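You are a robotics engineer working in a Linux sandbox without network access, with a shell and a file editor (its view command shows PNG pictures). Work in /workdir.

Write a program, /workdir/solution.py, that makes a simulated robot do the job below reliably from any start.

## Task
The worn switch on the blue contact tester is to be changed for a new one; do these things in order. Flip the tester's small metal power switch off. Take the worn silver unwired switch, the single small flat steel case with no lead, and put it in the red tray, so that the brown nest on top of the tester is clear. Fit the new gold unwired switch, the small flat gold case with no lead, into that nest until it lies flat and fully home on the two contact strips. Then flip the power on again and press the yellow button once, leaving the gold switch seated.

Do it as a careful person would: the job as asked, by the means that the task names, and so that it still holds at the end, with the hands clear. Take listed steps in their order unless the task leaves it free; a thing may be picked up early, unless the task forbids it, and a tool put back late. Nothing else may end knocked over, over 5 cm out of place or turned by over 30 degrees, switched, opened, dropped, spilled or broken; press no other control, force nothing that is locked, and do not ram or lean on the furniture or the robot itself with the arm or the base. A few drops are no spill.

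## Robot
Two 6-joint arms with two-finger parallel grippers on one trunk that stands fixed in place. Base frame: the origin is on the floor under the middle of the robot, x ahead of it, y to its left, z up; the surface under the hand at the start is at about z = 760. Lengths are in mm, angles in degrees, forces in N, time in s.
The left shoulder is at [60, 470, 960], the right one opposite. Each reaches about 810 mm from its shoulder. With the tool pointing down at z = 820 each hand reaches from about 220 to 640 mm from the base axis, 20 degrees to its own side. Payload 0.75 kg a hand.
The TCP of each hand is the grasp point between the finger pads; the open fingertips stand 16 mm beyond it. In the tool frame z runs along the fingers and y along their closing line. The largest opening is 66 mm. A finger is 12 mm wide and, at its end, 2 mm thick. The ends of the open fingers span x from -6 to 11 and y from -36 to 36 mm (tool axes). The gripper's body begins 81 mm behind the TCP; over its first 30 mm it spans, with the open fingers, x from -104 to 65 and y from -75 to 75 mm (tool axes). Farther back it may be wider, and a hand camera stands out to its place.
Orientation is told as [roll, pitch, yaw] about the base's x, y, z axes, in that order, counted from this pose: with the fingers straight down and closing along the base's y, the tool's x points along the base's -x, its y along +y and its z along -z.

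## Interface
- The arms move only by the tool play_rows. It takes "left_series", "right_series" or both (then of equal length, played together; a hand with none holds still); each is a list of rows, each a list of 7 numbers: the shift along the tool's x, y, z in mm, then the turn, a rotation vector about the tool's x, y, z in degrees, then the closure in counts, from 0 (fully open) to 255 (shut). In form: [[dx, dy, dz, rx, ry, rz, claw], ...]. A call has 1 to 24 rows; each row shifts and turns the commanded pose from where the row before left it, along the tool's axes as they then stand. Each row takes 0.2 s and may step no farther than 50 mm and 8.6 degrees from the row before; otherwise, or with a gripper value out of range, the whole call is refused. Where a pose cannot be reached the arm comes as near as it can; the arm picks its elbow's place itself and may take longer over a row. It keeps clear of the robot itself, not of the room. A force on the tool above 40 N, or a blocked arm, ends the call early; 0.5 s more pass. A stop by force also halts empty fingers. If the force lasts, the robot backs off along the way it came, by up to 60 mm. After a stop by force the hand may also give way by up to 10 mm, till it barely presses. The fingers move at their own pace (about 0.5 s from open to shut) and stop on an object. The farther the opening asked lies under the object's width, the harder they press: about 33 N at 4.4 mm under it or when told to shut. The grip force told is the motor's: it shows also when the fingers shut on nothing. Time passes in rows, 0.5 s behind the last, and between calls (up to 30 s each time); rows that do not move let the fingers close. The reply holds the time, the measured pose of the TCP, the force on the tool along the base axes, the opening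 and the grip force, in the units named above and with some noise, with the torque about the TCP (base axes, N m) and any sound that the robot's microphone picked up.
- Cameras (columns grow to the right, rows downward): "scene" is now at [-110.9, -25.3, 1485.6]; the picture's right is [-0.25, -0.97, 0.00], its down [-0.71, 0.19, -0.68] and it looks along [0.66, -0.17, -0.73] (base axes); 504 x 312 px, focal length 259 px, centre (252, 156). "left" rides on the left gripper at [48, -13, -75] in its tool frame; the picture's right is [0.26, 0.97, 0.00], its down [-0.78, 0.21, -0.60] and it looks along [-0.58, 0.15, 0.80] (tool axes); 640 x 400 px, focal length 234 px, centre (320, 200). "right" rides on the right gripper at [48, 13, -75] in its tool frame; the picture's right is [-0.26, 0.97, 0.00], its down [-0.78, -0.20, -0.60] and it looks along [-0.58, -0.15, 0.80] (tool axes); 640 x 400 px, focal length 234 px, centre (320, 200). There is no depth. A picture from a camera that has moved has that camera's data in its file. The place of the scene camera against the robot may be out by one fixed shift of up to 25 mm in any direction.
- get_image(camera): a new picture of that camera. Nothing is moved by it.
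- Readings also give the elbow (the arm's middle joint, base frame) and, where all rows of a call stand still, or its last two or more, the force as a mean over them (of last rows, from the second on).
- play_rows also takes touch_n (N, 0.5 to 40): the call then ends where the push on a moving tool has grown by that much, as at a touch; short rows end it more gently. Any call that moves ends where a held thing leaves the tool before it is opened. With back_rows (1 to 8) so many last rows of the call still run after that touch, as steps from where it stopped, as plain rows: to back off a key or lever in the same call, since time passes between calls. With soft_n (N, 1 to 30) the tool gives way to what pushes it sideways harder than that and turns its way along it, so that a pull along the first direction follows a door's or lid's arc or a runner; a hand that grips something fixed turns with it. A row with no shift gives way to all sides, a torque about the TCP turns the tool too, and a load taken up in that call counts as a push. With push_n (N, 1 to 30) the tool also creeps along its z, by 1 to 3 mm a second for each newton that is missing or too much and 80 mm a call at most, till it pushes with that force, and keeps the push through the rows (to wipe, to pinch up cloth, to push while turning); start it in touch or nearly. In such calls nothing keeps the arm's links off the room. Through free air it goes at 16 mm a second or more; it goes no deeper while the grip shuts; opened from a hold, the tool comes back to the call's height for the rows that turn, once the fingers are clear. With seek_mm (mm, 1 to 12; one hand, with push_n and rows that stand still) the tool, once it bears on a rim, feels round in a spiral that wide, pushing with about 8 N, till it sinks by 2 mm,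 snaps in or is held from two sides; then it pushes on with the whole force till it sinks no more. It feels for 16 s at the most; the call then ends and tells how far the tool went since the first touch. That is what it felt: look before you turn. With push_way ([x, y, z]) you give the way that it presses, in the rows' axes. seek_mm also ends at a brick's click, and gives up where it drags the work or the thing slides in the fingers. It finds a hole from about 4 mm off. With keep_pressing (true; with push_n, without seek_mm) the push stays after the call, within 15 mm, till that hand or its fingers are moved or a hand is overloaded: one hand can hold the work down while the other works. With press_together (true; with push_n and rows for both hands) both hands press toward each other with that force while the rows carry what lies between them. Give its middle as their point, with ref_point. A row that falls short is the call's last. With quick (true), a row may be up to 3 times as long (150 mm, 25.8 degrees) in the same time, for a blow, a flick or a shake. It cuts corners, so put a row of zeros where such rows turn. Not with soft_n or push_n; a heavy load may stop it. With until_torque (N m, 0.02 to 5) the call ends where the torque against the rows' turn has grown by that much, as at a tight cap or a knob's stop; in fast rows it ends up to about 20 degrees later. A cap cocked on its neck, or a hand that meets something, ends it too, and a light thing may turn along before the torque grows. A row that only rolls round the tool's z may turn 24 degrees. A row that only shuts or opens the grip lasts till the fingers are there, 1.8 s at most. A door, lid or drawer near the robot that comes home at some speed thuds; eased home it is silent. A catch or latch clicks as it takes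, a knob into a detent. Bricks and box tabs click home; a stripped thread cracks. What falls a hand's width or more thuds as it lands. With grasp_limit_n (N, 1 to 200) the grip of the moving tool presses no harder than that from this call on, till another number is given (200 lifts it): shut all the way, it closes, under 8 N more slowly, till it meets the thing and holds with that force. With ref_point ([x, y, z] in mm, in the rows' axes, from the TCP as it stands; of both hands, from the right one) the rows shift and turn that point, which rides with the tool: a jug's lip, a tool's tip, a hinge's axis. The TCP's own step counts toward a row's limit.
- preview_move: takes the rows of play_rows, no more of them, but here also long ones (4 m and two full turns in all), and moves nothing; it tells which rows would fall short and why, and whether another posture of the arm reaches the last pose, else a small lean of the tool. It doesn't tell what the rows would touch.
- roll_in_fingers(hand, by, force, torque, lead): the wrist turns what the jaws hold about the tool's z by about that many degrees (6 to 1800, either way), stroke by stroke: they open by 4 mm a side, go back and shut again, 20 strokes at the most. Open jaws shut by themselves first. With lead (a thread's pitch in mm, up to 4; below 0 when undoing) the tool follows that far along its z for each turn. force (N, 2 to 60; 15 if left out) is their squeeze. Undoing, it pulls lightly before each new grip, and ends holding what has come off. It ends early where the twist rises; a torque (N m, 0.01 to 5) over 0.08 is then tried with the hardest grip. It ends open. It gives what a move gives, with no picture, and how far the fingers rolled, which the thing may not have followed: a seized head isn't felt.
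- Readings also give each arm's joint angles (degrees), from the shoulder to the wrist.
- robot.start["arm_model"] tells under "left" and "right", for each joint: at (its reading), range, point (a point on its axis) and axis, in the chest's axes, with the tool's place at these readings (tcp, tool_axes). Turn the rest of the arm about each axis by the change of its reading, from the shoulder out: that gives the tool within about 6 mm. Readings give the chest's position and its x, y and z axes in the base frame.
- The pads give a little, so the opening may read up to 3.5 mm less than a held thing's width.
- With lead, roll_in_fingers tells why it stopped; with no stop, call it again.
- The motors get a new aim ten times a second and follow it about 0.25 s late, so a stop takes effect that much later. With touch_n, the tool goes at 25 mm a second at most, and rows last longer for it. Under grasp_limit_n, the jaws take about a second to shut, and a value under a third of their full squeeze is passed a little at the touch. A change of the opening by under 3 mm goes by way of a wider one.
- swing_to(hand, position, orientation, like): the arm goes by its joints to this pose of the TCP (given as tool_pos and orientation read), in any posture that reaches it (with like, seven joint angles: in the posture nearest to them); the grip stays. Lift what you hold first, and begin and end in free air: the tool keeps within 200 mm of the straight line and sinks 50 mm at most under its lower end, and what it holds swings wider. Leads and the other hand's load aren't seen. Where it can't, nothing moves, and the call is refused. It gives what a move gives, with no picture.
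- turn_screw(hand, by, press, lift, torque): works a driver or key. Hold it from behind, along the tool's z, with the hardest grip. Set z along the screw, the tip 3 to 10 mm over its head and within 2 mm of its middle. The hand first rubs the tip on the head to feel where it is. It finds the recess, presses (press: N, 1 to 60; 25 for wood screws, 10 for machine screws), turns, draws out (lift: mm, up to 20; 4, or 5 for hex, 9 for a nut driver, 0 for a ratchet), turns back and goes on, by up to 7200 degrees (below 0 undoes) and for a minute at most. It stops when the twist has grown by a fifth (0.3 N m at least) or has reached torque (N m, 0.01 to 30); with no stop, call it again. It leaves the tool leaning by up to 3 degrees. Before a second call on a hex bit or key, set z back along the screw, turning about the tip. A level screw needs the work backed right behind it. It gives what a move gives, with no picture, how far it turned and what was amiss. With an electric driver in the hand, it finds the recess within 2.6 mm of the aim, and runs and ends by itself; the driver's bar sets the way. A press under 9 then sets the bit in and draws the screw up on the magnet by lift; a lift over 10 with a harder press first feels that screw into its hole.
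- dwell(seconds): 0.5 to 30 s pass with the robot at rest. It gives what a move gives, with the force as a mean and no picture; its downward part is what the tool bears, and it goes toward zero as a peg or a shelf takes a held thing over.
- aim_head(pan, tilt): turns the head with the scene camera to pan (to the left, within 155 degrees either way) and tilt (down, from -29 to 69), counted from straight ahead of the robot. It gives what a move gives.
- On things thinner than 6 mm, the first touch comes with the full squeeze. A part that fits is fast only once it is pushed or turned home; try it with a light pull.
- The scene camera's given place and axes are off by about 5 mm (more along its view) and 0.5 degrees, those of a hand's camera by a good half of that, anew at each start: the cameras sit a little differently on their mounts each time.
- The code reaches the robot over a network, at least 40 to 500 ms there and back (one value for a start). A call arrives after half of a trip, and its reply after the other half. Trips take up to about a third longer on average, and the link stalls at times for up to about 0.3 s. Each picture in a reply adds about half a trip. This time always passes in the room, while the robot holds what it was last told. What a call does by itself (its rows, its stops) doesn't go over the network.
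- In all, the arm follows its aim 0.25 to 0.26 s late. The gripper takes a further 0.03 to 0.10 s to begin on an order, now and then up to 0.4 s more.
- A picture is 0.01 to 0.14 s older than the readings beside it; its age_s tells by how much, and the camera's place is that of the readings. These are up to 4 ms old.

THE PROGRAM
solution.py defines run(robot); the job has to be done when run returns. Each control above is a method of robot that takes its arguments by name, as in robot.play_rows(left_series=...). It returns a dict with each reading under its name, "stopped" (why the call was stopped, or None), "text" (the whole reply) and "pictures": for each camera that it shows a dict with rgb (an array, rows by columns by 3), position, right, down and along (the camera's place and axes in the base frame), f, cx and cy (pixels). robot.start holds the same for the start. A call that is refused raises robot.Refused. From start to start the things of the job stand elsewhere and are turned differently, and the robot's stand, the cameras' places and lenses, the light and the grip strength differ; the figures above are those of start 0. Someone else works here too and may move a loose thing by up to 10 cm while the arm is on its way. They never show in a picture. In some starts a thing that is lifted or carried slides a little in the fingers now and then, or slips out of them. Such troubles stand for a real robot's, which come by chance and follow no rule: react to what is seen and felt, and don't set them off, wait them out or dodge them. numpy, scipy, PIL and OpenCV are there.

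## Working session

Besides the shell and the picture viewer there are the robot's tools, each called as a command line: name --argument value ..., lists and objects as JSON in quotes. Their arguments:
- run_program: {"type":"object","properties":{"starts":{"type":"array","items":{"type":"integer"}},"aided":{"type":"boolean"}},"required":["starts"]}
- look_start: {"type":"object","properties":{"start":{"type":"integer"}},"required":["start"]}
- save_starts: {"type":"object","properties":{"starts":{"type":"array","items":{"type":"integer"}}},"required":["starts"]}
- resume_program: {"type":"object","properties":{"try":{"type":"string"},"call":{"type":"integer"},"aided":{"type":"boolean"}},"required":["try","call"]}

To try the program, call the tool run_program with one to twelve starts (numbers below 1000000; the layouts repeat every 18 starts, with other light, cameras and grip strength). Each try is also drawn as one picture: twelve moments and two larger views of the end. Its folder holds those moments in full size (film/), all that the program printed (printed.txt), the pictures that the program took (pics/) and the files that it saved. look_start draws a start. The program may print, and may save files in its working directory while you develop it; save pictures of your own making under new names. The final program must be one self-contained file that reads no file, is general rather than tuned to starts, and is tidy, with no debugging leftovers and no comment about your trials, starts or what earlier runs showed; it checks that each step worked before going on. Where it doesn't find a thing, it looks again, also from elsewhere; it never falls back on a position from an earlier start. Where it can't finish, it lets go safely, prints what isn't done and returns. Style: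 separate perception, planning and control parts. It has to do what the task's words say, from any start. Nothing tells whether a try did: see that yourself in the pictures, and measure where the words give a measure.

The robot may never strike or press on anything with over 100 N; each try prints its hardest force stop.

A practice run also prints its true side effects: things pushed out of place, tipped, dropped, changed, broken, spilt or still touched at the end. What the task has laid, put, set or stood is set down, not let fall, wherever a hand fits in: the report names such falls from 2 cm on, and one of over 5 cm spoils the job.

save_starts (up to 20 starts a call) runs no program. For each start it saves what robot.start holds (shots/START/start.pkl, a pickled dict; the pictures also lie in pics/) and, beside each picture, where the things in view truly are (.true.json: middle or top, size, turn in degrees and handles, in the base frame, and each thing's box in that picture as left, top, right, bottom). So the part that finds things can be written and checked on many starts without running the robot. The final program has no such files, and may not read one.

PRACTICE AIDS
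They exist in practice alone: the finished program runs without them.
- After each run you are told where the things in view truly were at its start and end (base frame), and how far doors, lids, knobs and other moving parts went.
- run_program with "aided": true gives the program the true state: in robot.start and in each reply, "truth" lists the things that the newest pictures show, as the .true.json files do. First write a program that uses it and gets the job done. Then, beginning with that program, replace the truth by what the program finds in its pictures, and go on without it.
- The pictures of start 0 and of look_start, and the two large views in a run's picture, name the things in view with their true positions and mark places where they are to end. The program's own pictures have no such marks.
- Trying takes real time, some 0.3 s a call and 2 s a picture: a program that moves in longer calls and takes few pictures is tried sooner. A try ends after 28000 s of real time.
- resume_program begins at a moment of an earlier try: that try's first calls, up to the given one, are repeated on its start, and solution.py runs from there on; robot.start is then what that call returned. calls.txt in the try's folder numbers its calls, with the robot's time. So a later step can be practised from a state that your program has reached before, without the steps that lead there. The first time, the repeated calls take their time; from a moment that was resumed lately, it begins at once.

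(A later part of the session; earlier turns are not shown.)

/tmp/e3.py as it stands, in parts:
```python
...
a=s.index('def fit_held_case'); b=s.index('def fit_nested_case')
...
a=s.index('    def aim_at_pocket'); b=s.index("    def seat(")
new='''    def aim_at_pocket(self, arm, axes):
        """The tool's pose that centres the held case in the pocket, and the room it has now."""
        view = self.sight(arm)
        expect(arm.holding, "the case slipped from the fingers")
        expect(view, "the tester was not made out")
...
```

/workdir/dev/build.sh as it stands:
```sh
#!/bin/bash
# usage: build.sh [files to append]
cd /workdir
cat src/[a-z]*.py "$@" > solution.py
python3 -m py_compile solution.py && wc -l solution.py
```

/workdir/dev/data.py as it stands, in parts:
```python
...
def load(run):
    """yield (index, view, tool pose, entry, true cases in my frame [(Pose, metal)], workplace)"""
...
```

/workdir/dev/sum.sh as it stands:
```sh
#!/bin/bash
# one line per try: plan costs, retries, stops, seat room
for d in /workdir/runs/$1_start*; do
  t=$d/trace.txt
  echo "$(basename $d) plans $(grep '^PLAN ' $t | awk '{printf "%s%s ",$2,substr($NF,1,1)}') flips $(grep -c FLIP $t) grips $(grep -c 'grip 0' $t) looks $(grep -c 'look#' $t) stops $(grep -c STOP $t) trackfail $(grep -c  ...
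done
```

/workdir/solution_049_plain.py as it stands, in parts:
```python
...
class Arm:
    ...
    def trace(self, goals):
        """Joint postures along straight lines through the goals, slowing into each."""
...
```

run_program --starts '[1062,108,116,117,101,102,103,105,107,114,115,109]'

```text
start 1062: the program ran to its end; ended at 263 s after 166 calls; force stops 0; side effects: none; picture: runs/049_start1062/film.png
truly, at the start (base frame, mm): tester power switch middle [501.0, -43.0, 839.0], turned to 18.0 degrees (shut -18.0, open 18.0); unwired switch middle [500.0, 65.0, 836.0], turned -90.0 degrees; red parts tray top [320.0, -170.0, 763.0], turned -90.0 degrees; unwired switch middle [340.0, 50.0, 764.0], turned -90.0 degrees; tester nest top [500.0, 82.0, 830.0], turned -90.0 degrees; test button middle [497.0, 10.0, 827.0], slid to -0.0 (shut 0.0, open 4.0); parts tray middle [320.0, -170.0, 780.0], turned -90.0 degrees; wired switch middle [314.0, 399.0, 843.0], turned -47.0 degrees; heat dial middle [514.0, -281.0, 845.0], turned to 0.0 degrees (shut 0.0, open 180.0); switch bunch middle [473.0, 380.0, 789.0], turned -90.0 degrees; white sleeve bunch middle [475.0, 408.0, 822.0], turned -87.0 degrees; switch bunch middle [536.0, 332.0, 805.0], turned -90.0 degrees; wired switch middle [327.0, 450.0, 805.0], turned -159.0 degrees; steel case middle [267.0, 431.0, 764.0], turned -110.0 degrees; wired switch middle [346.0, 494.0, 858.0], turned -72.0 degrees; switch bunch middle [463.0, 459.0, 821.0], turned -90.0 degrees
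truly, at the end (base frame, mm): tester power switch middle [501.0, -43.0, 839.0], turned to 18.0 degrees (shut -18.0, open 18.0); unwired switch middle [322.0, -169.0, 768.0], turned -61.0 degrees; red parts tray top [321.0, -168.0, 763.0], turned -90.0 degrees; unwired switch middle [500.0, 82.0, 834.0], turned -90.0 degrees; tester nest top [500.0, 82.0, 830.0], turned -90.0 degrees; test button middle [497.0, 10.0, 827.0], slid to -0.0 (shut 0.0, open 4.0); wired switch middle [314.0, 399.0, 843.0], turned -47.0 degrees; wired switch middle [346.0, 494.0, 858.0], turned -72.0 degrees; wired switch middle [328.0, 546.0, 870.0], turned -100.0 degrees; wired switch middle [401.0, 516.0, 858.0], turned -91.0 degrees; wired switch middle [386.0, 548.0, 857.0], turned -75.0 degrees; white sleeve bunch middle [475.0, 408.0, 822.0], turned -87.0 degrees; switch bunch middle [463.0, 459.0, 821.0], turned -90.0 degrees; wired switch middle [310.0, 513.0, 789.0], turned -81.0 degrees; cooling fan switch middle [510.0, -336.0, 852.0], turned to -18.0 degrees (shut -18.0, open 18.0); switch bunch middle [473.0, 380.0, 789.0], turned -90.0 degrees
truly, parts that move: tester power switch turns from -18 (shut) to 18 (open) degrees: 18 at the start, -18 to 18 on the way, 18 at the end; test button slides from 0 (shut) to 4 (open) mm: -0 at the start, -0 to 4 on the way, -0 at the end; heat dial turns from 0 (shut) to 180 (open) degrees: 0 at the start, 0 to 0 on the way, 0 at the end; cooling fan switch turns from -18 (shut) to 18 (open) degrees: -18 at the start, -18 to -18 on the way, -18 at the end

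start 108: the program ran to its end; ended at 260 s after 158 calls; force stops 0; side effects: none; picture: runs/049_start108/film.png
truly, at the start (base frame, mm): tester power switch middle [501.0, -43.0, 839.0], turned to 18.0 degrees (shut -18.0, open 18.0); unwired switch middle [500.0, 65.0, 836.0], turned -90.0 degrees; red parts tray top [320.0, -170.0, 763.0], turned -90.0 degrees; unwired switch middle [340.0, 50.0, 764.0], turned -90.0 degrees; tester nest top [500.0, 82.0, 830.0], turned -90.0 degrees; test button middle [497.0, 10.0, 827.0], slid to -0.0 (shut 0.0, open 4.0); parts tray middle [320.0, -170.0, 780.0], turned -90.0 degrees; wired switch middle [314.0, 399.0, 843.0], turned -47.0 degrees; heat dial middle [514.0, -281.0, 845.0], turned to 0.0 degrees (shut 0.0, open 180.0); switch bunch middle [473.0, 380.0, 789.0], turned -90.0 degrees; switch bunch middle [536.0, 332.0, 805.0], turned -90.0 degrees; white sleeve bunch middle [475.0, 408.0, 822.0], turned -87.0 degrees; wired switch middle [327.0, 450.0, 805.0], turned -159.0 degrees; wired switch middle [346.0, 494.0, 858.0], turned -72.0 degrees; switch bunch middle [464.0, 459.0, 821.0], turned -90.0 degrees; white sleeve bunch middle [540.0, 379.0, 828.0], turned -91.0 degrees
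truly, at the end (base frame, mm): tester power switch middle [501.0, -43.0, 839.0], turned to 18.0 degrees (shut -18.0, open 18.0); unwired switch middle [321.0, -167.0, 768.0], turned -61.0 degrees; red parts tray top [321.0, -168.0, 763.0], turned -90.0 degrees; unwired switch middle [501.0, 83.0, 834.0], turned -89.0 degrees; tester nest top [500.0, 82.0, 830.0], turned -90.0 degrees; test button middle [497.0, 10.0, 827.0], slid to -0.0 (shut 0.0, open 4.0); wired switch middle [346.0, 494.0, 858.0], turned -72.0 degrees; wired switch middle [328.0, 546.0, 870.0], turned -100.0 degrees; wired switch middle [386.0, 548.0, 857.0], turned -75.0 degrees; white sleeve bunch middle [475.0, 408.0, 822.0], turned -87.0 degrees; switch bunch middle [464.0, 459.0, 821.0], turned -90.0 degrees; cooling fan switch middle [510.0, -336.0, 852.0], turned to -18.0 degrees (shut -18.0, open 18.0); switch bunch middle [473.0, 380.0, 789.0], turned -90.0 degrees; steel case middle [283.0, 513.0, 764.0], turned -106.0 degrees; heat dial middle [514.0, -281.0, 845.0], turned to 0.0 degrees (shut 0.0, open 180.0); parts tray middle [321.0, -168.0, 780.0], turned -90.0 degrees
truly, parts that move: tester power switch turns from -18 (shut) to 18 (open) degrees: 18 at the start, -18 to 18 on the way, 18 at the end; test button slides from 0 (shut) to 4 (open) mm: -0 at the start, -0 to 4 on the way, -0 at the end; heat dial turns from 0 (shut) to 180 (open) degrees: 0 at the start, 0 to 0 on the way, 0 at the end; cooling fan switch turns from -18 (shut) to 18 (open) degrees: -18 at the start, -18 to -18 on the way, -18 at the end

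start 116: the program ran to its end; ended at 318 s after 167 calls; force stops 0; side effects: none; picture: runs/049_start116/film.png
truly, at the start (base frame, mm): tester power switch middle [551.0, -43.0, 839.0], turned to 18.0 degrees (shut -18.0, open 18.0); unwired switch middle [554.0, 70.0, 836.0], turned -45.0 degrees; red parts tray top [418.0, -228.0, 763.0], turned 160.0 degrees; unwired switch middle [369.0, -80.0, 764.0], turned 137.0 degrees; tester nest top [550.0, 82.0, 830.0], turned -90.0 degrees; test button middle [547.0, 10.0, 827.0], slid to -0.0 (shut 0.0, open 4.0); parts tray middle [418.0, -228.0, 780.0], turned 160.0 degrees; wired switch middle [364.0, 399.0, 843.0], turned -47.0 degrees; heat dial middle [564.0, -281.0, 845.0], turned to 0.0 degrees (shut 0.0, open 180.0); cooling fan switch middle [560.0, -336.0, 852.0], turned to -18.0 degrees (shut -18.0, open 18.0)
truly, at the end (base frame, mm): tester power switch middle [551.0, -43.0, 839.0], turned to 18.0 degrees (shut -18.0, open 18.0); red parts tray top [418.0, -228.0, 763.0], turned 160.0 degrees; unwired switch middle [551.0, 81.0, 834.0], turned 91.0 degrees; tester nest top [550.0, 82.0, 830.0], turned -90.0 degrees; test button middle [547.0, 10.0, 827.0], slid to -0.0 (shut 0.0, open 4.0); wired switch middle [396.0, 494.0, 858.0], turned -72.0 degrees; wired switch middle [378.0, 546.0, 870.0], turned -100.0 degrees; wired switch middle [451.0, 516.0, 858.0], turned -91.0 degrees; steel case middle [317.0, 431.0, 764.0], turned -110.0 degrees; wired switch middle [436.0, 548.0, 857.0], turned -75.0 degrees; white sleeve bunch middle [525.0, 408.0, 822.0], turned -87.0 degrees; switch bunch middle [513.0, 459.0, 821.0], turned -90.0 degrees; steel case middle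 [333.0, 513.0, 764.0], turned -106.0 degrees; switch lead middle [514.0, 522.0, 845.0]; switch bunch middle [523.0, 380.0, 789.0], turned -90.0 degrees; parts tray middle [418.0, -228.0, 780.0], turned 160.0 degrees
truly, parts that move: tester power switch turns from -18 (shut) to 18 (open) degrees: 18 at the start, -18 to 18 on the way, 18 at the end; test button slides from 0 (shut) to 4 (open) mm: -0 at the start, -0 to 4 on the way, -0 at the end; heat dial turns from 0 (shut) to 180 (open) degrees: 0 at the start, 0 to 0 on the way, 0 at the end; cooling fan switch turns from -18 (shut) to 18 (open) degrees: -18 at the start, -18 to -18 on the way, -18 at the end

start 117: the program ran to its end; ended at 262 s after 187 calls; force stops 0; side effects: none; picture: runs/049_start117/film.png
truly, at the start (base frame, mm): tester power switch middle [501.0, 7.0, 839.0], turned to 18.0 degrees (shut -18.0, open 18.0); unwired switch middle [493.0, 144.0, 836.0], turned -168.0 degrees; red parts tray top [314.0, -175.0, 763.0], turned 17.0 degrees; unwired switch middle [350.0, 210.0, 764.0], turned -74.0 degrees; tester nest top [500.0, 132.0, 830.0], turned -90.0 degrees; test button middle [497.0, 60.0, 827.0], slid to -0.0 (shut 0.0, open 4.0); parts tray middle [314.0, -175.0, 780.0], turned 17.0 degrees; heat dial middle [514.0, -231.0, 845.0], turned to 0.0 degrees (shut 0.0, open 180.0); wired switch middle [314.0, 449.0, 843.0], turned -47.0 degrees; switch bunch middle [536.0, 382.0, 805.0], turned -90.0 degrees; switch bunch middle [473.0, 430.0, 789.0], turned -90.0 degrees; white sleeve bunch middle [475.0, 458.0, 822.0], turned -87.0 degrees; white sleeve bunch middle [540.0, 429.0, 828.0], turned -91.0 degrees; switch bunch middle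 [464.0, 509.0, 821.0], turned -90.0 degrees; wired switch middle [327.0, 500.0, 805.0], turned -159.0 degrees; wired switch middle [346.0, 544.0, 858.0], turned -72.0 degrees
truly, at the end (base frame, mm): tester power switch middle [501.0, 7.0, 839.0], turned to 18.0 degrees (shut -18.0, open 18.0); unwired switch middle [317.0, -179.0, 768.0], turned -61.0 degrees; red parts tray top [319.0, -177.0, 763.0], turned 17.0 degrees; unwired switch middle [499.0, 134.0, 834.0], turned -89.0 degrees; tester nest top [500.0, 132.0, 830.0], turned -90.0 degrees; test button middle [497.0, 60.0, 827.0], slid to -0.0 (shut 0.0, open 4.0); wired switch middle [314.0, 449.0, 843.0], turned -47.0 degrees; wired switch middle [346.0, 543.0, 858.0], turned -72.0 degrees; wired switch middle [332.0, 587.0, 862.0], turned -75.0 degrees; white sleeve bunch middle [474.0, 458.0, 822.0], turned -88.0 degrees; wired switch middle [328.0, 596.0, 870.0], turned -100.0 degrees; wired switch middle [401.0, 565.0, 858.0], turned -91.0 degrees; switch bunch middle [464.0, 509.0, 821.0], turned -90.0 degrees; steel case middle [267.0, 481.0, 764.0], turned -110.0 degrees; switch bunch middle [473.0, 430.0, 789.0], turned -90.0 degrees; cooling fan switch middle [510.0, -286.0, 852.0], turned to -18.0 degrees (shut -18.0, open 18.0)
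truly, parts that move: tester power switch turns from -18 (shut) to 18 (open) degrees: 18 at the start, -18 to 18 on the way, 18 at the end; test button slides from 0 (shut) to 4 (open) mm: -0 at the start, -0 to 4 on the way, -0 at the end; heat dial turns from 0 (shut) to 180 (open) degrees: 0 at the start, 0 to 0 on the way, 0 at the end; cooling fan switch turns from -18 (shut) to 18 (open) degrees: -18 at the start, -18 to -18 on the way, -18 at the end

start 101: the program ran to its end; ended at 201 s after 144 calls; force stops 0; side effects: none; picture: runs/049_start101/film.png
truly, at the start (base frame, mm): tester power switch middle [551.0, 7.0, 839.0], turned to 18.0 degrees (shut -18.0, open 18.0); unwired switch middle [550.0, 115.0, 836.0], turned -90.0 degrees; red parts tray top [370.0, -120.0, 763.0], turned -90.0 degrees; unwired switch middle [390.0, 100.0, 764.0], turned -90.0 degrees; tester nest top [550.0, 132.0, 830.0], turned -90.0 degrees; test button middle [547.0, 60.0, 827.0], slid to -0.0 (shut 0.0, open 4.0); parts tray middle [370.0, -120.0, 780.0], turned -90.0 degrees; wired switch middle [364.0, 449.0, 843.0], turned -47.0 degrees; heat dial middle [564.0, -231.0, 845.0], turned to 0.0 degrees (shut 0.0, open 180.0); cooling fan switch middle [560.0, -286.0, 852.0], turned to -18.0 degrees (shut -18.0, open 18.0); switch bunch middle [523.0, 430.0, 789.0], turned -90.0 degrees; switch bunch middle [586.0, 382.0, 805.0], turned -90.0 degrees; white sleeve bunch middle [525.0, 458.0, 822.0], turned -87.0 degrees; wired switch middle [377.0, 500.0, 805.0], turned -159.0 degrees; wired switch middle [396.0, 544.0, 858.0], turned -72.0 degrees
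truly, at the end (base frame, mm): tester power switch middle [551.0, 7.0, 839.0], turned to 18.0 degrees (shut -18.0, open 18.0); unwired switch middle [376.0, -121.0, 768.0], turned -150.0 degrees; red parts tray top [370.0, -120.0, 763.0], turned -90.0 degrees; unwired switch middle [551.0, 133.0, 834.0], turned -90.0 degrees; tester nest top [550.0, 132.0, 830.0], turned -90.0 degrees; test button middle [547.0, 60.0, 827.0], slid to -0.0 (shut 0.0, open 4.0); white sleeve bunch middle [525.0, 458.0, 822.0], turned -87.0 degrees; switch bunch middle [514.0, 509.0, 821.0], turned -90.0 degrees; cooling fan switch middle [560.0, -286.0, 852.0], turned to -18.0 degrees (shut -18.0, open 18.0); switch bunch middle [523.0, 430.0, 789.0], turned -90.0 degrees; heat dial middle [564.0, -231.0, 845.0], turned to 0.0 degrees (shut 0.0, open 180.0); parts tray middle [370.0, -120.0, 780.0], turned -90.0 degrees; switch bunch middle [586.0, 382.0, 805.0], turned -90.0 degrees; white sleeve bunch middle [590.0, 429.0, 828.0], turned -91.0 degrees; switch bunch middle [548.0, 538.0, 790.0], turned -90.0 degrees
truly, parts that move: tester power switch turns from -18 (shut) to 18 (open) degrees: 18 at the start, -18 to 18 on the way, 18 at the end; test button slides from 0 (shut) to 4 (open) mm: -0 at the start, -0 to 4 on the way, -0 at the end; heat dial turns from 0 (shut) to 180 (open) degrees: 0 at the start, 0 to 0 on the way, 0 at the end; cooling fan switch turns from -18 (shut) to 18 (open) degrees: -18 at the start, -18 to -18 on the way, -18 at the end

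start 102: the program ran to its end; ended at 166 s after 122 calls; force stops 0; side effects: none; picture: runs/049_start102/film.png
truly, at the start (base frame, mm): tester power switch middle [501.0, 7.0, 839.0], turned to 18.0 degrees (shut -18.0, open 18.0); red parts tray top [320.0, -120.0, 763.0], turned -90.0 degrees; unwired switch middle [340.0, 100.0, 764.0], turned -90.0 degrees; tester nest top [500.0, 132.0, 830.0], turned -90.0 degrees; test button middle [497.0, 60.0, 827.0], slid to -0.0 (shut 0.0, open 4.0); parts tray middle [320.0, -120.0, 780.0], turned -90.0 degrees; wired switch middle [314.0, 449.0, 843.0], turned -47.0 degrees; switch bunch middle [536.0, 382.0, 805.0], turned -90.0 degrees; white sleeve bunch middle [475.0, 458.0, 822.0], turned -87.0 degrees; switch bunch middle [473.0, 430.0, 789.0], turned -90.0 degrees; heat dial middle [514.0, -231.0, 845.0], turned to 0.0 degrees (shut 0.0, open 180.0); white sleeve bunch middle [540.0, 429.0, 828.0], turned -91.0 degrees; switch bunch middle [464.0, 509.0, 821.0], turned -90.0 degrees; wired switch middle [327.0, 500.0, 805.0], turned -159.0 degrees; wired switch middle [346.0, 544.0, 858.0], turned -72.0 degrees; wired switch middle [401.0, 566.0, 858.0], turned -91.0 degrees
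truly, at the end (base frame, mm): tester power switch middle [501.0, 7.0, 839.0], turned to 18.0 degrees (shut -18.0, open 18.0); unwired switch middle [321.0, -96.0, 768.0], turned -180.0 degrees; red parts tray top [320.0, -120.0, 763.0], turned -90.0 degrees; unwired switch middle [499.0, 132.0, 834.0], turned -90.0 degrees; tester nest top [500.0, 132.0, 830.0], turned -90.0 degrees; test button middle [497.0, 60.0, 827.0], slid to -0.0 (shut 0.0, open 4.0); wired switch middle [346.0, 544.0, 858.0], turned -72.0 degrees; wired switch middle [328.0, 596.0, 870.0], turned -100.0 degrees; white sleeve bunch middle [475.0, 458.0, 822.0], turned -87.0 degrees; wired switch middle [401.0, 566.0, 858.0], turned -91.0 degrees; switch bunch middle [464.0, 509.0, 821.0], turned -90.0 degrees; cooling fan switch middle [510.0, -286.0, 852.0], turned to -18.0 degrees (shut -18.0, open 18.0); switch bunch middle [473.0, 430.0, 789.0], turned -90.0 degrees; wired switch middle [386.0, 598.0, 857.0], turned -75.0 degrees; heat dial middle [514.0, -231.0, 845.0], turned to 0.0 degrees (shut 0.0, open 180.0); switch lead middle [464.0, 572.0, 845.0]
truly, parts that move: tester power switch turns from -18 (shut) to 18 (open) degrees: 18 at the start, -18 to 18 on the way, 18 at the end; test button slides from 0 (shut) to 4 (open) mm: -0 at the start, -0 to 4 on the way, -0 at the end; heat dial turns from 0 (shut) to 180 (open) degrees: 0 at the start, 0 to 0 on the way, 0 at the end; cooling fan switch turns from -18 (shut) to 18 (open) degrees: -18 at the start, -18 to -18 on the way, -18 at the end

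start 103: the program ran to its end; ended at 203 s after 141 calls; force stops 0; side effects: none; picture: runs/049_start103/film.png
truly, at the start (base frame, mm): unwired switch middle [500.0, 215.0, 836.0], turned -90.0 degrees; red parts tray top [359.0, -132.0, 763.0], turned -82.0 degrees; unwired switch middle [376.0, 145.0, 764.0], turned 113.0 degrees; tester nest top [500.0, 232.0, 830.0], turned -90.0 degrees; test button middle [497.0, 160.0, 827.0], slid to -0.0 (shut 0.0, open 4.0); parts tray middle [359.0, -132.0, 780.0], turned -82.0 degrees; heat dial middle [514.0, -131.0, 845.0], turned to 0.0 degrees (shut 0.0, open 180.0); cooling fan switch middle [510.0, -186.0, 852.0], turned to -18.0 degrees (shut -18.0, open 18.0); wired switch middle [314.0, 549.0, 843.0], turned -47.0 degrees; switch bunch middle [536.0, 482.0, 805.0], turned -90.0 degrees; switch bunch middle [473.0, 530.0, 789.0], turned -90.0 degrees; white sleeve bunch middle [475.0, 558.0, 822.0], turned -87.0 degrees
truly, at the end (base frame, mm): tester power switch middle [501.0, 107.0, 839.0], turned to 18.0 degrees (shut -18.0, open 18.0); unwired switch middle [362.0, -129.0, 768.0], turned -59.0 degrees; red parts tray top [359.0, -132.0, 763.0], turned -82.0 degrees; unwired switch middle [499.0, 231.0, 834.0], turned 89.0 degrees; tester nest top [500.0, 232.0, 830.0], turned -90.0 degrees; test button middle [497.0, 160.0, 827.0], slid to -0.0 (shut 0.0, open 4.0); wired switch middle [314.0, 549.0, 843.0], turned -47.0 degrees; wired switch middle [346.0, 644.0, 858.0], turned -72.0 degrees; white sleeve bunch middle [475.0, 558.0, 822.0], turned -87.0 degrees; switch bunch middle [473.0, 530.0, 789.0], turned -90.0 degrees; parts tray middle [359.0, -132.0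, 780.0], turned -82.0 degrees; switch bunch middle [463.0, 609.0, 821.0], turned -90.0 degrees; switch bunch middle [536.0, 482.0, 805.0], turned -90.0 degrees; wired switch middle [401.0, 666.0, 858.0], turned -91.0 degrees; white sleeve bunch middle [540.0, 529.0, 828.0], turned -91.0 degrees; heat dial middle [514.0, -131.0, 845.0], turned to 0.0 degrees (shut 0.0, open 180.0)
truly, parts that move: test button slides from 0 (shut) to 4 (open) mm: -0 at the start, -0 to 4 on the way, -0 at the end; heat dial turns from 0 (shut) to 180 (open) degrees: 0 at the start, 0 to 0 on the way, 0 at the end; cooling fan switch turns from -18 (shut) to 18 (open) degrees: -18 at the start, -18 to -18 on the way, -18 at the end; tester power switch turns from -18 (shut) to 18 (open) degrees: 18 at the start, -18 to 18 on the way, 18 at the end

start 105: the program ran to its end; ended at 280 s after 202 calls; force stops 0; side effects: none; picture: runs/049_start105/film.png
truly, at the start (base frame, mm): unwired switch middle [550.0, 65.0, 836.0], turned -90.0 degrees; red parts tray top [370.0, -170.0, 763.0], turned -90.0 degrees; unwired switch middle [390.0, 50.0, 764.0], turned -90.0 degrees; tester nest top [550.0, 82.0, 830.0], turned -90.0 degrees; test button middle [547.0, 10.0, 827.0], slid to -0.0 (shut 0.0, open 4.0); parts tray middle [370.0, -170.0, 780.0], turned -90.0 degrees; heat dial middle [564.0, -281.0, 845.0], turned to 0.0 degrees (shut 0.0, open 180.0); cooling fan switch middle [560.0, -336.0, 852.0], turned to -18.0 degrees (shut -18.0, open 18.0); wired switch middle [364.0, 399.0, 843.0], turned -47.0 degrees
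truly, at the end (base frame, mm): tester power switch middle [551.0, -43.0, 839.0], turned to 18.0 degrees (shut -18.0, open 18.0); unwired switch middle [368.0, -169.0, 768.0], turned -58.0 degrees; red parts tray top [371.0, -169.0, 763.0], turned -90.0 degrees; unwired switch middle [547.0, 83.0, 834.0], turned -90.0 degrees; tester nest top [550.0, 82.0, 830.0], turned -90.0 degrees; test button middle [547.0, 10.0, 827.0], slid to -0.0 (shut 0.0, open 4.0); wired switch middle [364.0, 399.0, 843.0], turned -47.0 degrees; wired switch middle [396.0, 494.0, 858.0], turned -72.0 degrees; wired switch middle [378.0, 546.0, 870.0], turned -100.0 degrees; steel case middle [317.0, 431.0, 764.0], turned -110.0 degrees; wired switch middle [451.0, 516.0, 858.0], turned -91.0 degrees; wired switch middle [360.0, 513.0, 789.0], turned -81.0 degrees; wired switch middle [436.0, 548.0, 857.0], turned -75.0 degrees; white sleeve bunch middle [525.0, 408.0, 822.0], turned -87.0 degrees; steel case middle [333.0, 513.0, 764.0], turned -106.0 degrees; switch bunch middle [514.0, 459.0, 821.0], turned -90.0 degrees
truly, parts that move: test button slides from 0 (shut) to 4 (open) mm: -0 at the start, -0 to 4 on the way, -0 at the end; heat dial turns from 0 (shut) to 180 (open) degrees: 0 at the start, 0 to 0 on the way, 0 at the end; cooling fan switch turns from -18 (shut) to 18 (open) degrees: -18 at the start, -18 to -18 on the way, -18 at the end; tester power switch turns from -18 (shut) to 18 (open) degrees: 18 at the start, -18 to 18 on the way, 18 at the end

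start 107: the program ran to its end; ended at 282 s after 170 calls; force stops 0; side effects: none; picture: runs/049_start107/film.png
truly, at the start (base frame, mm): tester power switch middle [501.0, -93.0, 839.0], turned to 18.0 degrees (shut -18.0, open 18.0); unwired switch middle [495.0, 33.0, 835.0], turned 8.0 degrees; red parts tray top [353.0, -190.0, 763.0], turned 159.0 degrees; unwired switch middle [354.0, 53.0, 764.0], turned -107.0 degrees; tester nest top [500.0, 32.0, 830.0], turned -90.0 degrees; test button middle [497.0, -40.0, 827.0], slid to -0.0 (shut 0.0, open 4.0); wired switch middle [314.0, 349.0, 843.0], turned -47.0 degrees; parts tray middle [353.0, -190.0, 780.0], turned 159.0 degrees; white sleeve bunch middle [475.0, 358.0, 822.0], turned -87.0 degrees; switch bunch middle [473.0, 330.0, 789.0], turned -90.0 degrees; switch bunch middle [536.0, 282.0, 805.0], turned -90.0 degrees; heat dial middle [514.0, -331.0, 845.0], turned to 0.0 degrees (shut 0.0, open 180.0); switch bunch middle [463.0, 409.0, 821.0], turned -90.0 degrees; wired switch middle [327.0, 400.0, 805.0], turned -159.0 degrees; wired switch middle [346.0, 444.0, 858.0], turned -72.0 degrees; white sleeve bunch middle [540.0, 329.0, 828.0], turned -91.0 degrees
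truly, at the end (base frame, mm): unwired switch middle [353.0, -188.0, 768.0], turned 119.0 degrees; red parts tray top [355.0, -188.0, 763.0], turned 159.0 degrees; unwired switch middle [500.0, 33.0, 834.0], turned -90.0 degrees; tester nest top [500.0, 32.0, 830.0], turned -90.0 degrees; test button middle [497.0, -40.0, 827.0], slid to -0.0 (shut 0.0, open 4.0); wired switch middle [314.0, 349.0, 843.0], turned -47.0 degrees; wired switch middle [346.0, 444.0, 858.0], turned -72.0 degrees; wired switch middle [328.0, 496.0, 870.0], turned -100.0 degrees; wired switch middle [331.0, 488.0, 862.0], turned -76.0 degrees; wired switch middle [401.0, 466.0, 858.0], turned -91.0 degrees; wired switch middle [327.0, 400.0, 805.0], turned -159.0 degrees; wired switch middle [386.0, 498.0, 857.0], turned -75.0 degrees; wired switch middle [310.0, 463.0, 789.0], turned -81.0 degrees; switch bunch middle [463.0, 409.0, 821.0], turned -90.0 degrees; white sleeve bunch middle [475.0, 358.0, 822.0], turned -87.0 degrees; switch lead middle [454.0, 459.0, 841.0]
truly, parts that move: tester power switch turns from -18 (shut) to 18 (open) degrees: 18 at the start, -18 to 18 on the way, 18 at the end; test button slides from 0 (shut) to 4 (open) mm: -0 at the start, -0 to 4 on the way, -0 at the end; heat dial turns from 0 (shut) to 180 (open) degrees: 0 at the start, 0 to 0 on the way, 0 at the end; cooling fan switch turns from -18 (shut) to 18 (open) degrees: -18 at the start, -18 to -18 on the way, -18 at the end

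start 114: the program ran to its end; ended at 297 s after 202 calls; force stops 0; side effects: none; picture: runs/049_start114/film.png
truly, at the start (base frame, mm): tester power switch middle [501.0, -93.0, 839.0], turned to 18.0 degrees (shut -18.0, open 18.0); unwired switch middle [511.0, 37.0, 836.0], turned -70.0 degrees; red parts tray top [361.0, -174.0, 763.0], turned -114.0 degrees; unwired switch middle [263.0, -16.0, 764.0], turned 167.0 degrees; tester nest top [500.0, 32.0, 830.0], turned -90.0 degrees; test button middle [497.0, -40.0, 827.0], slid to -0.0 (shut 0.0, open 4.0); parts tray middle [361.0, -174.0, 780.0], turned -114.0 degrees; heat dial middle [514.0, -331.0, 845.0], turned to 0.0 degrees (shut 0.0, open 180.0); wired switch middle [314.0, 349.0, 843.0], turned -47.0 degrees; switch bunch middle [473.0, 330.0, 789.0], turned -90.0 degrees; switch bunch middle [536.0, 282.0, 805.0], turned -90.0 degrees; white sleeve bunch middle [475.0, 358.0, 822.0], turned -87.0 degrees; wired switch middle [327.0, 400.0, 805.0], turned -159.0 degrees; wired switch middle [346.0, 444.0, 858.0], turned -72.0 degrees; switch bunch middle [463.0, 409.0, 821.0], turned -90.0 degrees; white sleeve bunch middle [540.0, 329.0, 828.0], turned -91.0 degrees
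truly, at the end (base frame, mm): tester power switch middle [501.0, -93.0, 839.0], turned to 18.0 degrees (shut -18.0, open 18.0); unwired switch middle [367.0, -172.0, 768.0], turned -88.0 degrees; red parts tray top [363.0, -178.0, 763.0], turned -113.0 degrees; unwired switch middle [499.0, 32.0, 834.0], turned -90.0 degrees; tester nest top [500.0, 32.0, 830.0], turned -90.0 degrees; test button middle [497.0, -40.0, 827.0], slid to -0.0 (shut 0.0, open 4.0); wired switch middle [314.0, 349.0, 843.0], turned -47.0 degrees; wired switch middle [346.0, 444.0, 858.0], turned -72.0 degrees; wired switch middle [328.0, 496.0, 870.0], turned -100.0 degrees; wired switch middle [401.0, 466.0, 858.0], turned -91.0 degrees; wired switch middle [386.0, 498.0, 857.0], turned -75.0 degrees; wired switch middle [310.0, 463.0, 789.0], turned -81.0 degrees; steel case middle [267.0, 381.0, 764.0], turned -110.0 degrees; switch bunch middle [463.0, 409.0, 821.0], turned -90.0 degrees; white sleeve bunch middle [475.0, 358.0, 822.0], turned -87.0 degrees; cooling fan switch middle [510.0, -386.0, 852.0], turned to -18.0 degrees (shut -18.0, open 18.0)
truly, parts that move: tester power switch turns from -18 (shut) to 18 (open) degrees: 18 at the start, -18 to 18 on the way, 18 at the end; test button slides from 0 (shut) to 4 (open) mm: -0 at the start, -0 to 4 on the way, -0 at the end; heat dial turns from 0 (shut) to 180 (open) degrees: 0 at the start, 0 to 0 on the way, 0 at the end; cooling fan switch turns from -18 (shut) to 18 (open) degrees: -18 at the start, -18 to -18 on the way, -18 at the end

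start 115: the program ran to its end; ended at 214 s after 135 calls; force stops 0; side effects: none; picture: runs/049_start115/film.png
truly, at the start (base frame, mm): tester power switch middle [501.0, 7.0, 839.0], turned to 18.0 degrees (shut -18.0, open 18.0); unwired switch middle [500.0, 115.0, 836.0], turned -90.0 degrees; red parts tray top [320.0, -120.0, 763.0], turned -90.0 degrees; unwired switch middle [340.0, 100.0, 764.0], turned -90.0 degrees; tester nest top [500.0, 132.0, 830.0], turned -90.0 degrees; parts tray middle [320.0, -120.0, 780.0], turned -90.0 degrees; heat dial middle [514.0, -231.0, 845.0], turned to 0.0 degrees (shut 0.0, open 180.0); wired switch middle [314.0, 449.0, 843.0], turned -47.0 degrees; white sleeve bunch middle [475.0, 458.0, 822.0], turned -87.0 degrees; switch bunch middle [473.0, 430.0, 789.0], turned -90.0 degrees; switch bunch middle [536.0, 382.0, 805.0], turned -90.0 degrees; wired switch middle [327.0, 500.0, 805.0], turned -159.0 degrees; switch bunch middle [463.0, 509.0, 821.0], turned -90.0 degrees; white sleeve bunch middle [540.0, 429.0, 828.0], turned -91.0 degrees; wired switch middle [346.0, 544.0, 858.0], turned -72.0 degrees; steel case middle [267.0, 481.0, 764.0], turned -110.0 degrees
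truly, at the end (base frame, mm): tester power switch middle [501.0, 7.0, 839.0], turned to 18.0 degrees (shut -18.0, open 18.0); unwired switch middle [317.0, -95.0, 768.0], turned 179.0 degrees; red parts tray top [321.0, -122.0, 763.0], turned -90.0 degrees; unwired switch middle [497.0, 132.0, 834.0], turned -90.0 degrees; tester nest top [500.0, 132.0, 830.0], turned -90.0 degrees; test button middle [497.0, 60.0, 827.0], slid to -0.0 (shut 0.0, open 4.0); wired switch middle [314.0, 449.0, 843.0], turned -47.0 degrees; wired switch middle [346.0, 544.0, 858.0], turned -72.0 degrees; wired switch middle [328.0, 596.0, 870.0], turned -100.0 degrees; wired switch middle [401.0, 566.0, 858.0], turned -91.0 degrees; white sleeve bunch middle [475.0, 458.0, 822.0], turned -87.0 degrees; switch bunch middle [463.0, 509.0, 821.0], turned -90.0 degrees; wired switch middle [386.0, 598.0, 857.0], turned -75.0 degrees; switch bunch middle [473.0, 430.0, 789.0], turned -90.0 degrees; cooling fan switch middle [510.0, -286.0, 852.0], turned to -18.0 degrees (shut -18.0, open 18.0); switch lead middle [454.0, 559.0, 841.0]
truly, parts that move: tester power switch turns from -18 (shut) to 18 (open) degrees: 18 at the start, -18 to 18 on the way, 18 at the end; heat dial turns from 0 (shut) to 180 (open) degrees: 0 at the start, 0 to 0 on the way, 0 at the end; test button slides from 0 (shut) to 4 (open) mm: -0 at the start, -0 to 4 on the way, -0 at the end; cooling fan switch turns from -18 (shut) to 18 (open) degrees: -18 at the start, -18 to -18 on the way, -18 at the end

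start 109: the program ran to its end; ended at 219 s after 137 calls; force stops 0; side effects: none; picture: runs/049_start109/film.png
truly, at the start (base frame, mm): tester power switch middle [501.0, -93.0, 839.0], turned to 18.0 degrees (shut -18.0, open 18.0); unwired switch middle [500.0, 15.0, 836.0], turned -90.0 degrees; red parts tray top [320.0, -220.0, 763.0], turned -90.0 degrees; unwired switch middle [340.0, 0.0, 764.0], turned -90.0 degrees; tester nest top [500.0, 32.0, 830.0], turned -90.0 degrees; test button middle [497.0, -40.0, 827.0], slid to -0.0 (shut 0.0, open 4.0); parts tray middle [320.0, -220.0, 780.0], turned -90.0 degrees; heat dial middle [514.0, -331.0, 845.0], turned to 0.0 degrees (shut 0.0, open 180.0); wired switch middle [314.0, 349.0, 843.0], turned -47.0 degrees; switch bunch middle [473.0, 330.0, 789.0], turned -90.0 degrees; switch bunch middle [536.0, 282.0, 805.0], turned -90.0 degrees; white sleeve bunch middle [475.0, 358.0, 822.0], turned -87.0 degrees; wired switch middle [327.0, 400.0, 805.0], turned -159.0 degrees; switch bunch middle [463.0, 409.0, 821.0], turned -90.0 degrees; white sleeve bunch middle [540.0, 329.0, 828.0], turned -91.0 degrees; steel case middle [267.0, 381.0, 764.0], turned -110.0 degrees
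truly, at the end (base frame, mm): tester power switch middle [501.0, -93.0, 839.0], turned to 17.9 degrees (shut -18.0, open 18.0); unwired switch middle [324.0, -219.0, 768.0], turned 153.0 degrees; red parts tray top [322.0, -220.0, 763.0], turned -90.0 degrees; unwired switch middle [499.0, 33.0, 834.0], turned -91.0 degrees; tester nest top [500.0, 32.0, 830.0], turned -90.0 degrees; test button middle [497.0, -40.0, 827.0], slid to -0.0 (shut 0.0, open 4.0); wired switch middle [346.0, 444.0, 858.0], turned -72.0 degrees; wired switch middle [328.0, 496.0, 870.0], turned -100.0 degrees; wired switch middle [401.0, 466.0, 858.0], turned -91.0 degrees; wired switch middle [386.0, 498.0, 857.0], turned -75.0 degrees; cooling fan switch middle [510.0, -386.0, 852.0], turned to -18.0 degrees (shut -18.0, open 18.0); switch bunch middle [463.0, 409.0, 821.0], turned -90.0 degrees; white sleeve bunch middle [475.0, 358.0, 822.0], turned -87.0 degrees; heat dial middle [514.0, -331.0, 845.0], turned to 0.0 degrees (shut 0.0, open 180.0); steel case middle [283.0, 463.0, 764.0], turned -106.0 degrees; parts tray middle [322.0, -220.0, 780.0], turned -90.0 degrees
truly, parts that move: tester power switch turns from -18 (shut) to 18 (open) degrees: 18 at the start, -18 to 18 on the way, 17.9 at the end; test button slides from 0 (shut) to 4 (open) mm: -0 at the start, -0 to 4 on the way, -0 at the end; heat dial turns from 0 (shut) to 180 (open) degrees: 0 at the start, 0 to 0 on the way, 0 at the end; cooling fan switch turns from -18 (shut) to 18 (open) degrees: -18 at the start, -18 to -18 on the way, -18 at the end
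```

```bash
cd /workdir; dev/sum.sh 049 | cut -c1-150; python3 - <<'E'
import pickle,cv2,numpy as np
def idx(d,key,back=1):
    last=None;out=[]
    for l in open(d+'/trace.txt'):
        if l.startswith(' look#'): out.append(int(l.split('#')[1].split()[0]))
        if key in l: last=list(out)
    return last[-back]
ims=[]
for s,key,backs in((116,'done: put the silver',(1,)),(105,'done: seat',(3,2)),(115,'done: seat',(3,2)),(116,'done: press',(1,))):
    d=f'runs/049_start{s}'; L=pickle.load(open(d+'/log.pkl','rb'))
    for b in backs:
        im=L[idx(d,key,b)]['rgb'][::-1,::-1,::-1]
        im=cv2.resize(im[130:330,170:490],None,fx=1.5,fy=1.5,interpolation=cv2.INTER_CUBIC); cv2.putText(im,str(s),(5,20),0,.7,(0,255,255),2); ims.append(im)
cv2.imwrite('dev/a.png',np.vstack([np.hstack(ims[:3]),np.hstack(ims[3:])]))
E
```

```text
049_start101 plans 32h 24d 76d  flips 2 grips 4 looks 33 stops 0 trackfail 0 room 0.04  clicks 3 thud 0
049_start102 plans 48d 59d  flips 2 grips 3 looks 30 stops 0 trackfail 0 room 0.14  clicks 3 thud 0
049_start103 plans 6h 14d 57d  flips 2 grips 4 looks 35 stops 0 trackfail 0 room 0.10  clicks 3 thud 0
049_start105 plans 54h 6d 91d 97d  flips 2 grips 5 looks 45 stops 0 trackfail 0 room -0.11 0.02  clicks 3 thud 0
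049_start1062 plans 23h 7d 68d  flips 2 grips 4 looks 38 stops 0 trackfail 0 room 0.02  clicks 3 thud 0
049_start107 plans 48h 6d 100d  flips 2 grips 4 looks 37 stops 0 trackfail 0 room 0.02  clicks 3 thud 0
049_start108 plans 27h 7d 68d  flips 2 grips 4 looks 36 stops 0 trackfail 0 room 0.09  clicks 3 thud 0
049_start109 plans 84d 93d  flips 2 grips 4 looks 32 stops 0 trackfail 0 room 0.02  clicks 3 thud 0
049_start114 plans 95d 121d 99d 99d  flips 2 grips 5 looks 51 stops 0 trackfail 0 room -0.03 -0.07 0.03  clicks 3 thud 0
049_start115 plans 48d 59d  flips 2 grips 5 looks 30 stops 0 trackfail 0 room 0.02  clicks 3 thud 0
049_start116 plans 40h 8d 114d  flips 2 grips 5 looks 35 stops 0 trackfail 0 room 0.06  clicks 3 thud 0
049_start117 plans 17h 6d 60d  flips 2 grips 4 looks 39 stops 0 trackfail 0 room 0.01  clicks 3 thud 0
```

View /workdir/dev/a.png

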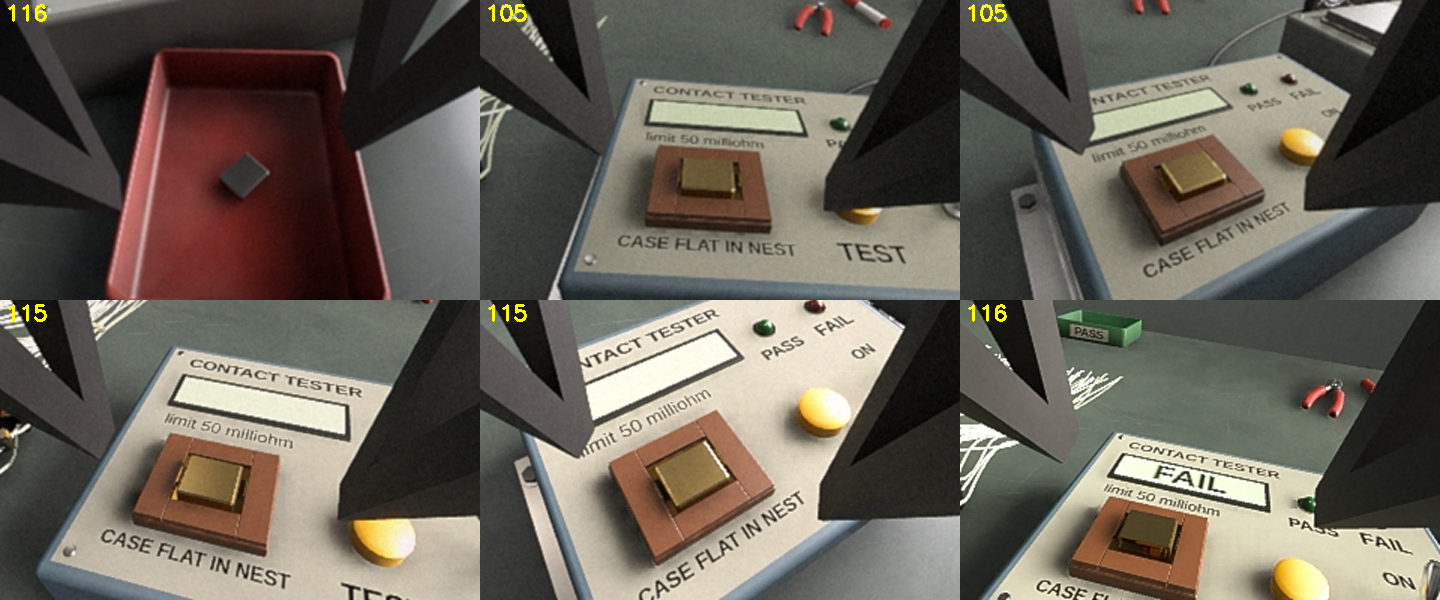

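```bash
cd /workdir; dev/build.sh; python3 dev/lint.py; cmp solution.py solution_049_plain.py && echo same; grep -n -i "dev only\|pickle\|open(\|truth\|start [0-9]\|debug\|TODO" solution.py; python3 -m pyflakes solution.py 2>&1 | head; sed -n '/^def plan_transfer/,/^def plan_toppling/p;/def handover_site/,/^def hand_points/p' solution.py
```

```text
1877 solution.py
same
python3.13: No module named pyflakes
    def handover_site(self, other_case):
        """A few free spots of the bench between the two arms, well apart from one another."""
        points = lattice((45, 105, 0), 15.0) + [345, 15, BENCH_Z]
        room = np.min([self.clutter.query(points[:, :2])[0], length(points - other_case),
                       self.tester.local(points)[:, 0] - BENCH_FRONT_X], axis=0)
        costs = np.maximum(0, 80 - room) + abs(points[:, 1]) / 10 + abs(points[:, 0] - 335) / 5
        for margin in (20, 40, 60, 80):
            costs += 25 * (self.over_tray(points, margin) | self.over_tester(points, margin))
        best = distinct_best(np.where(costs < costs.min() + 40, -costs, np.nan), points, 5, 30.0)
        return Site(list(zip(points[best], costs[best])), [90, 270], [0])


def hand_points(opening):
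def plan_transfer(arms, workplace, sighting, goal, handover, shunned):
    """A grasp, and the spot of the handover site (or None) where the case is to stop over because
    going direct is too awkward or it has to be tipped onto its face there."""
    case, on_edge = sighting.pose, sighting.metal == ON_EDGE
    direct = cheapest([]) if on_edge else plan_grasp(arms, workplace, case, goal, shunned)
    detours = []
    for spot, cost in handover.spots if direct.cost > AWKWARD else []:
        onward = DETOUR + plan_grasp(arms, workplace, Pose.level(spot, 90), goal).cost
        if onward < direct.cost and length((spot - case.p)[:2]) > 20:
            stopover = handover._replace(spots=[(spot, 0)])
            grasp = plan_grasp(arms, workplace, case, stopover, shunned, SKEWS)
            if grasp.cost + onward < direct.cost:
                detours.append((cost + grasp.cost + onward, grasp, stopover))
    return min(detours, key=lambda detour: detour[0])[1:] if detours else (direct, None)


def plan_toppling(arms, workplace, case):
```

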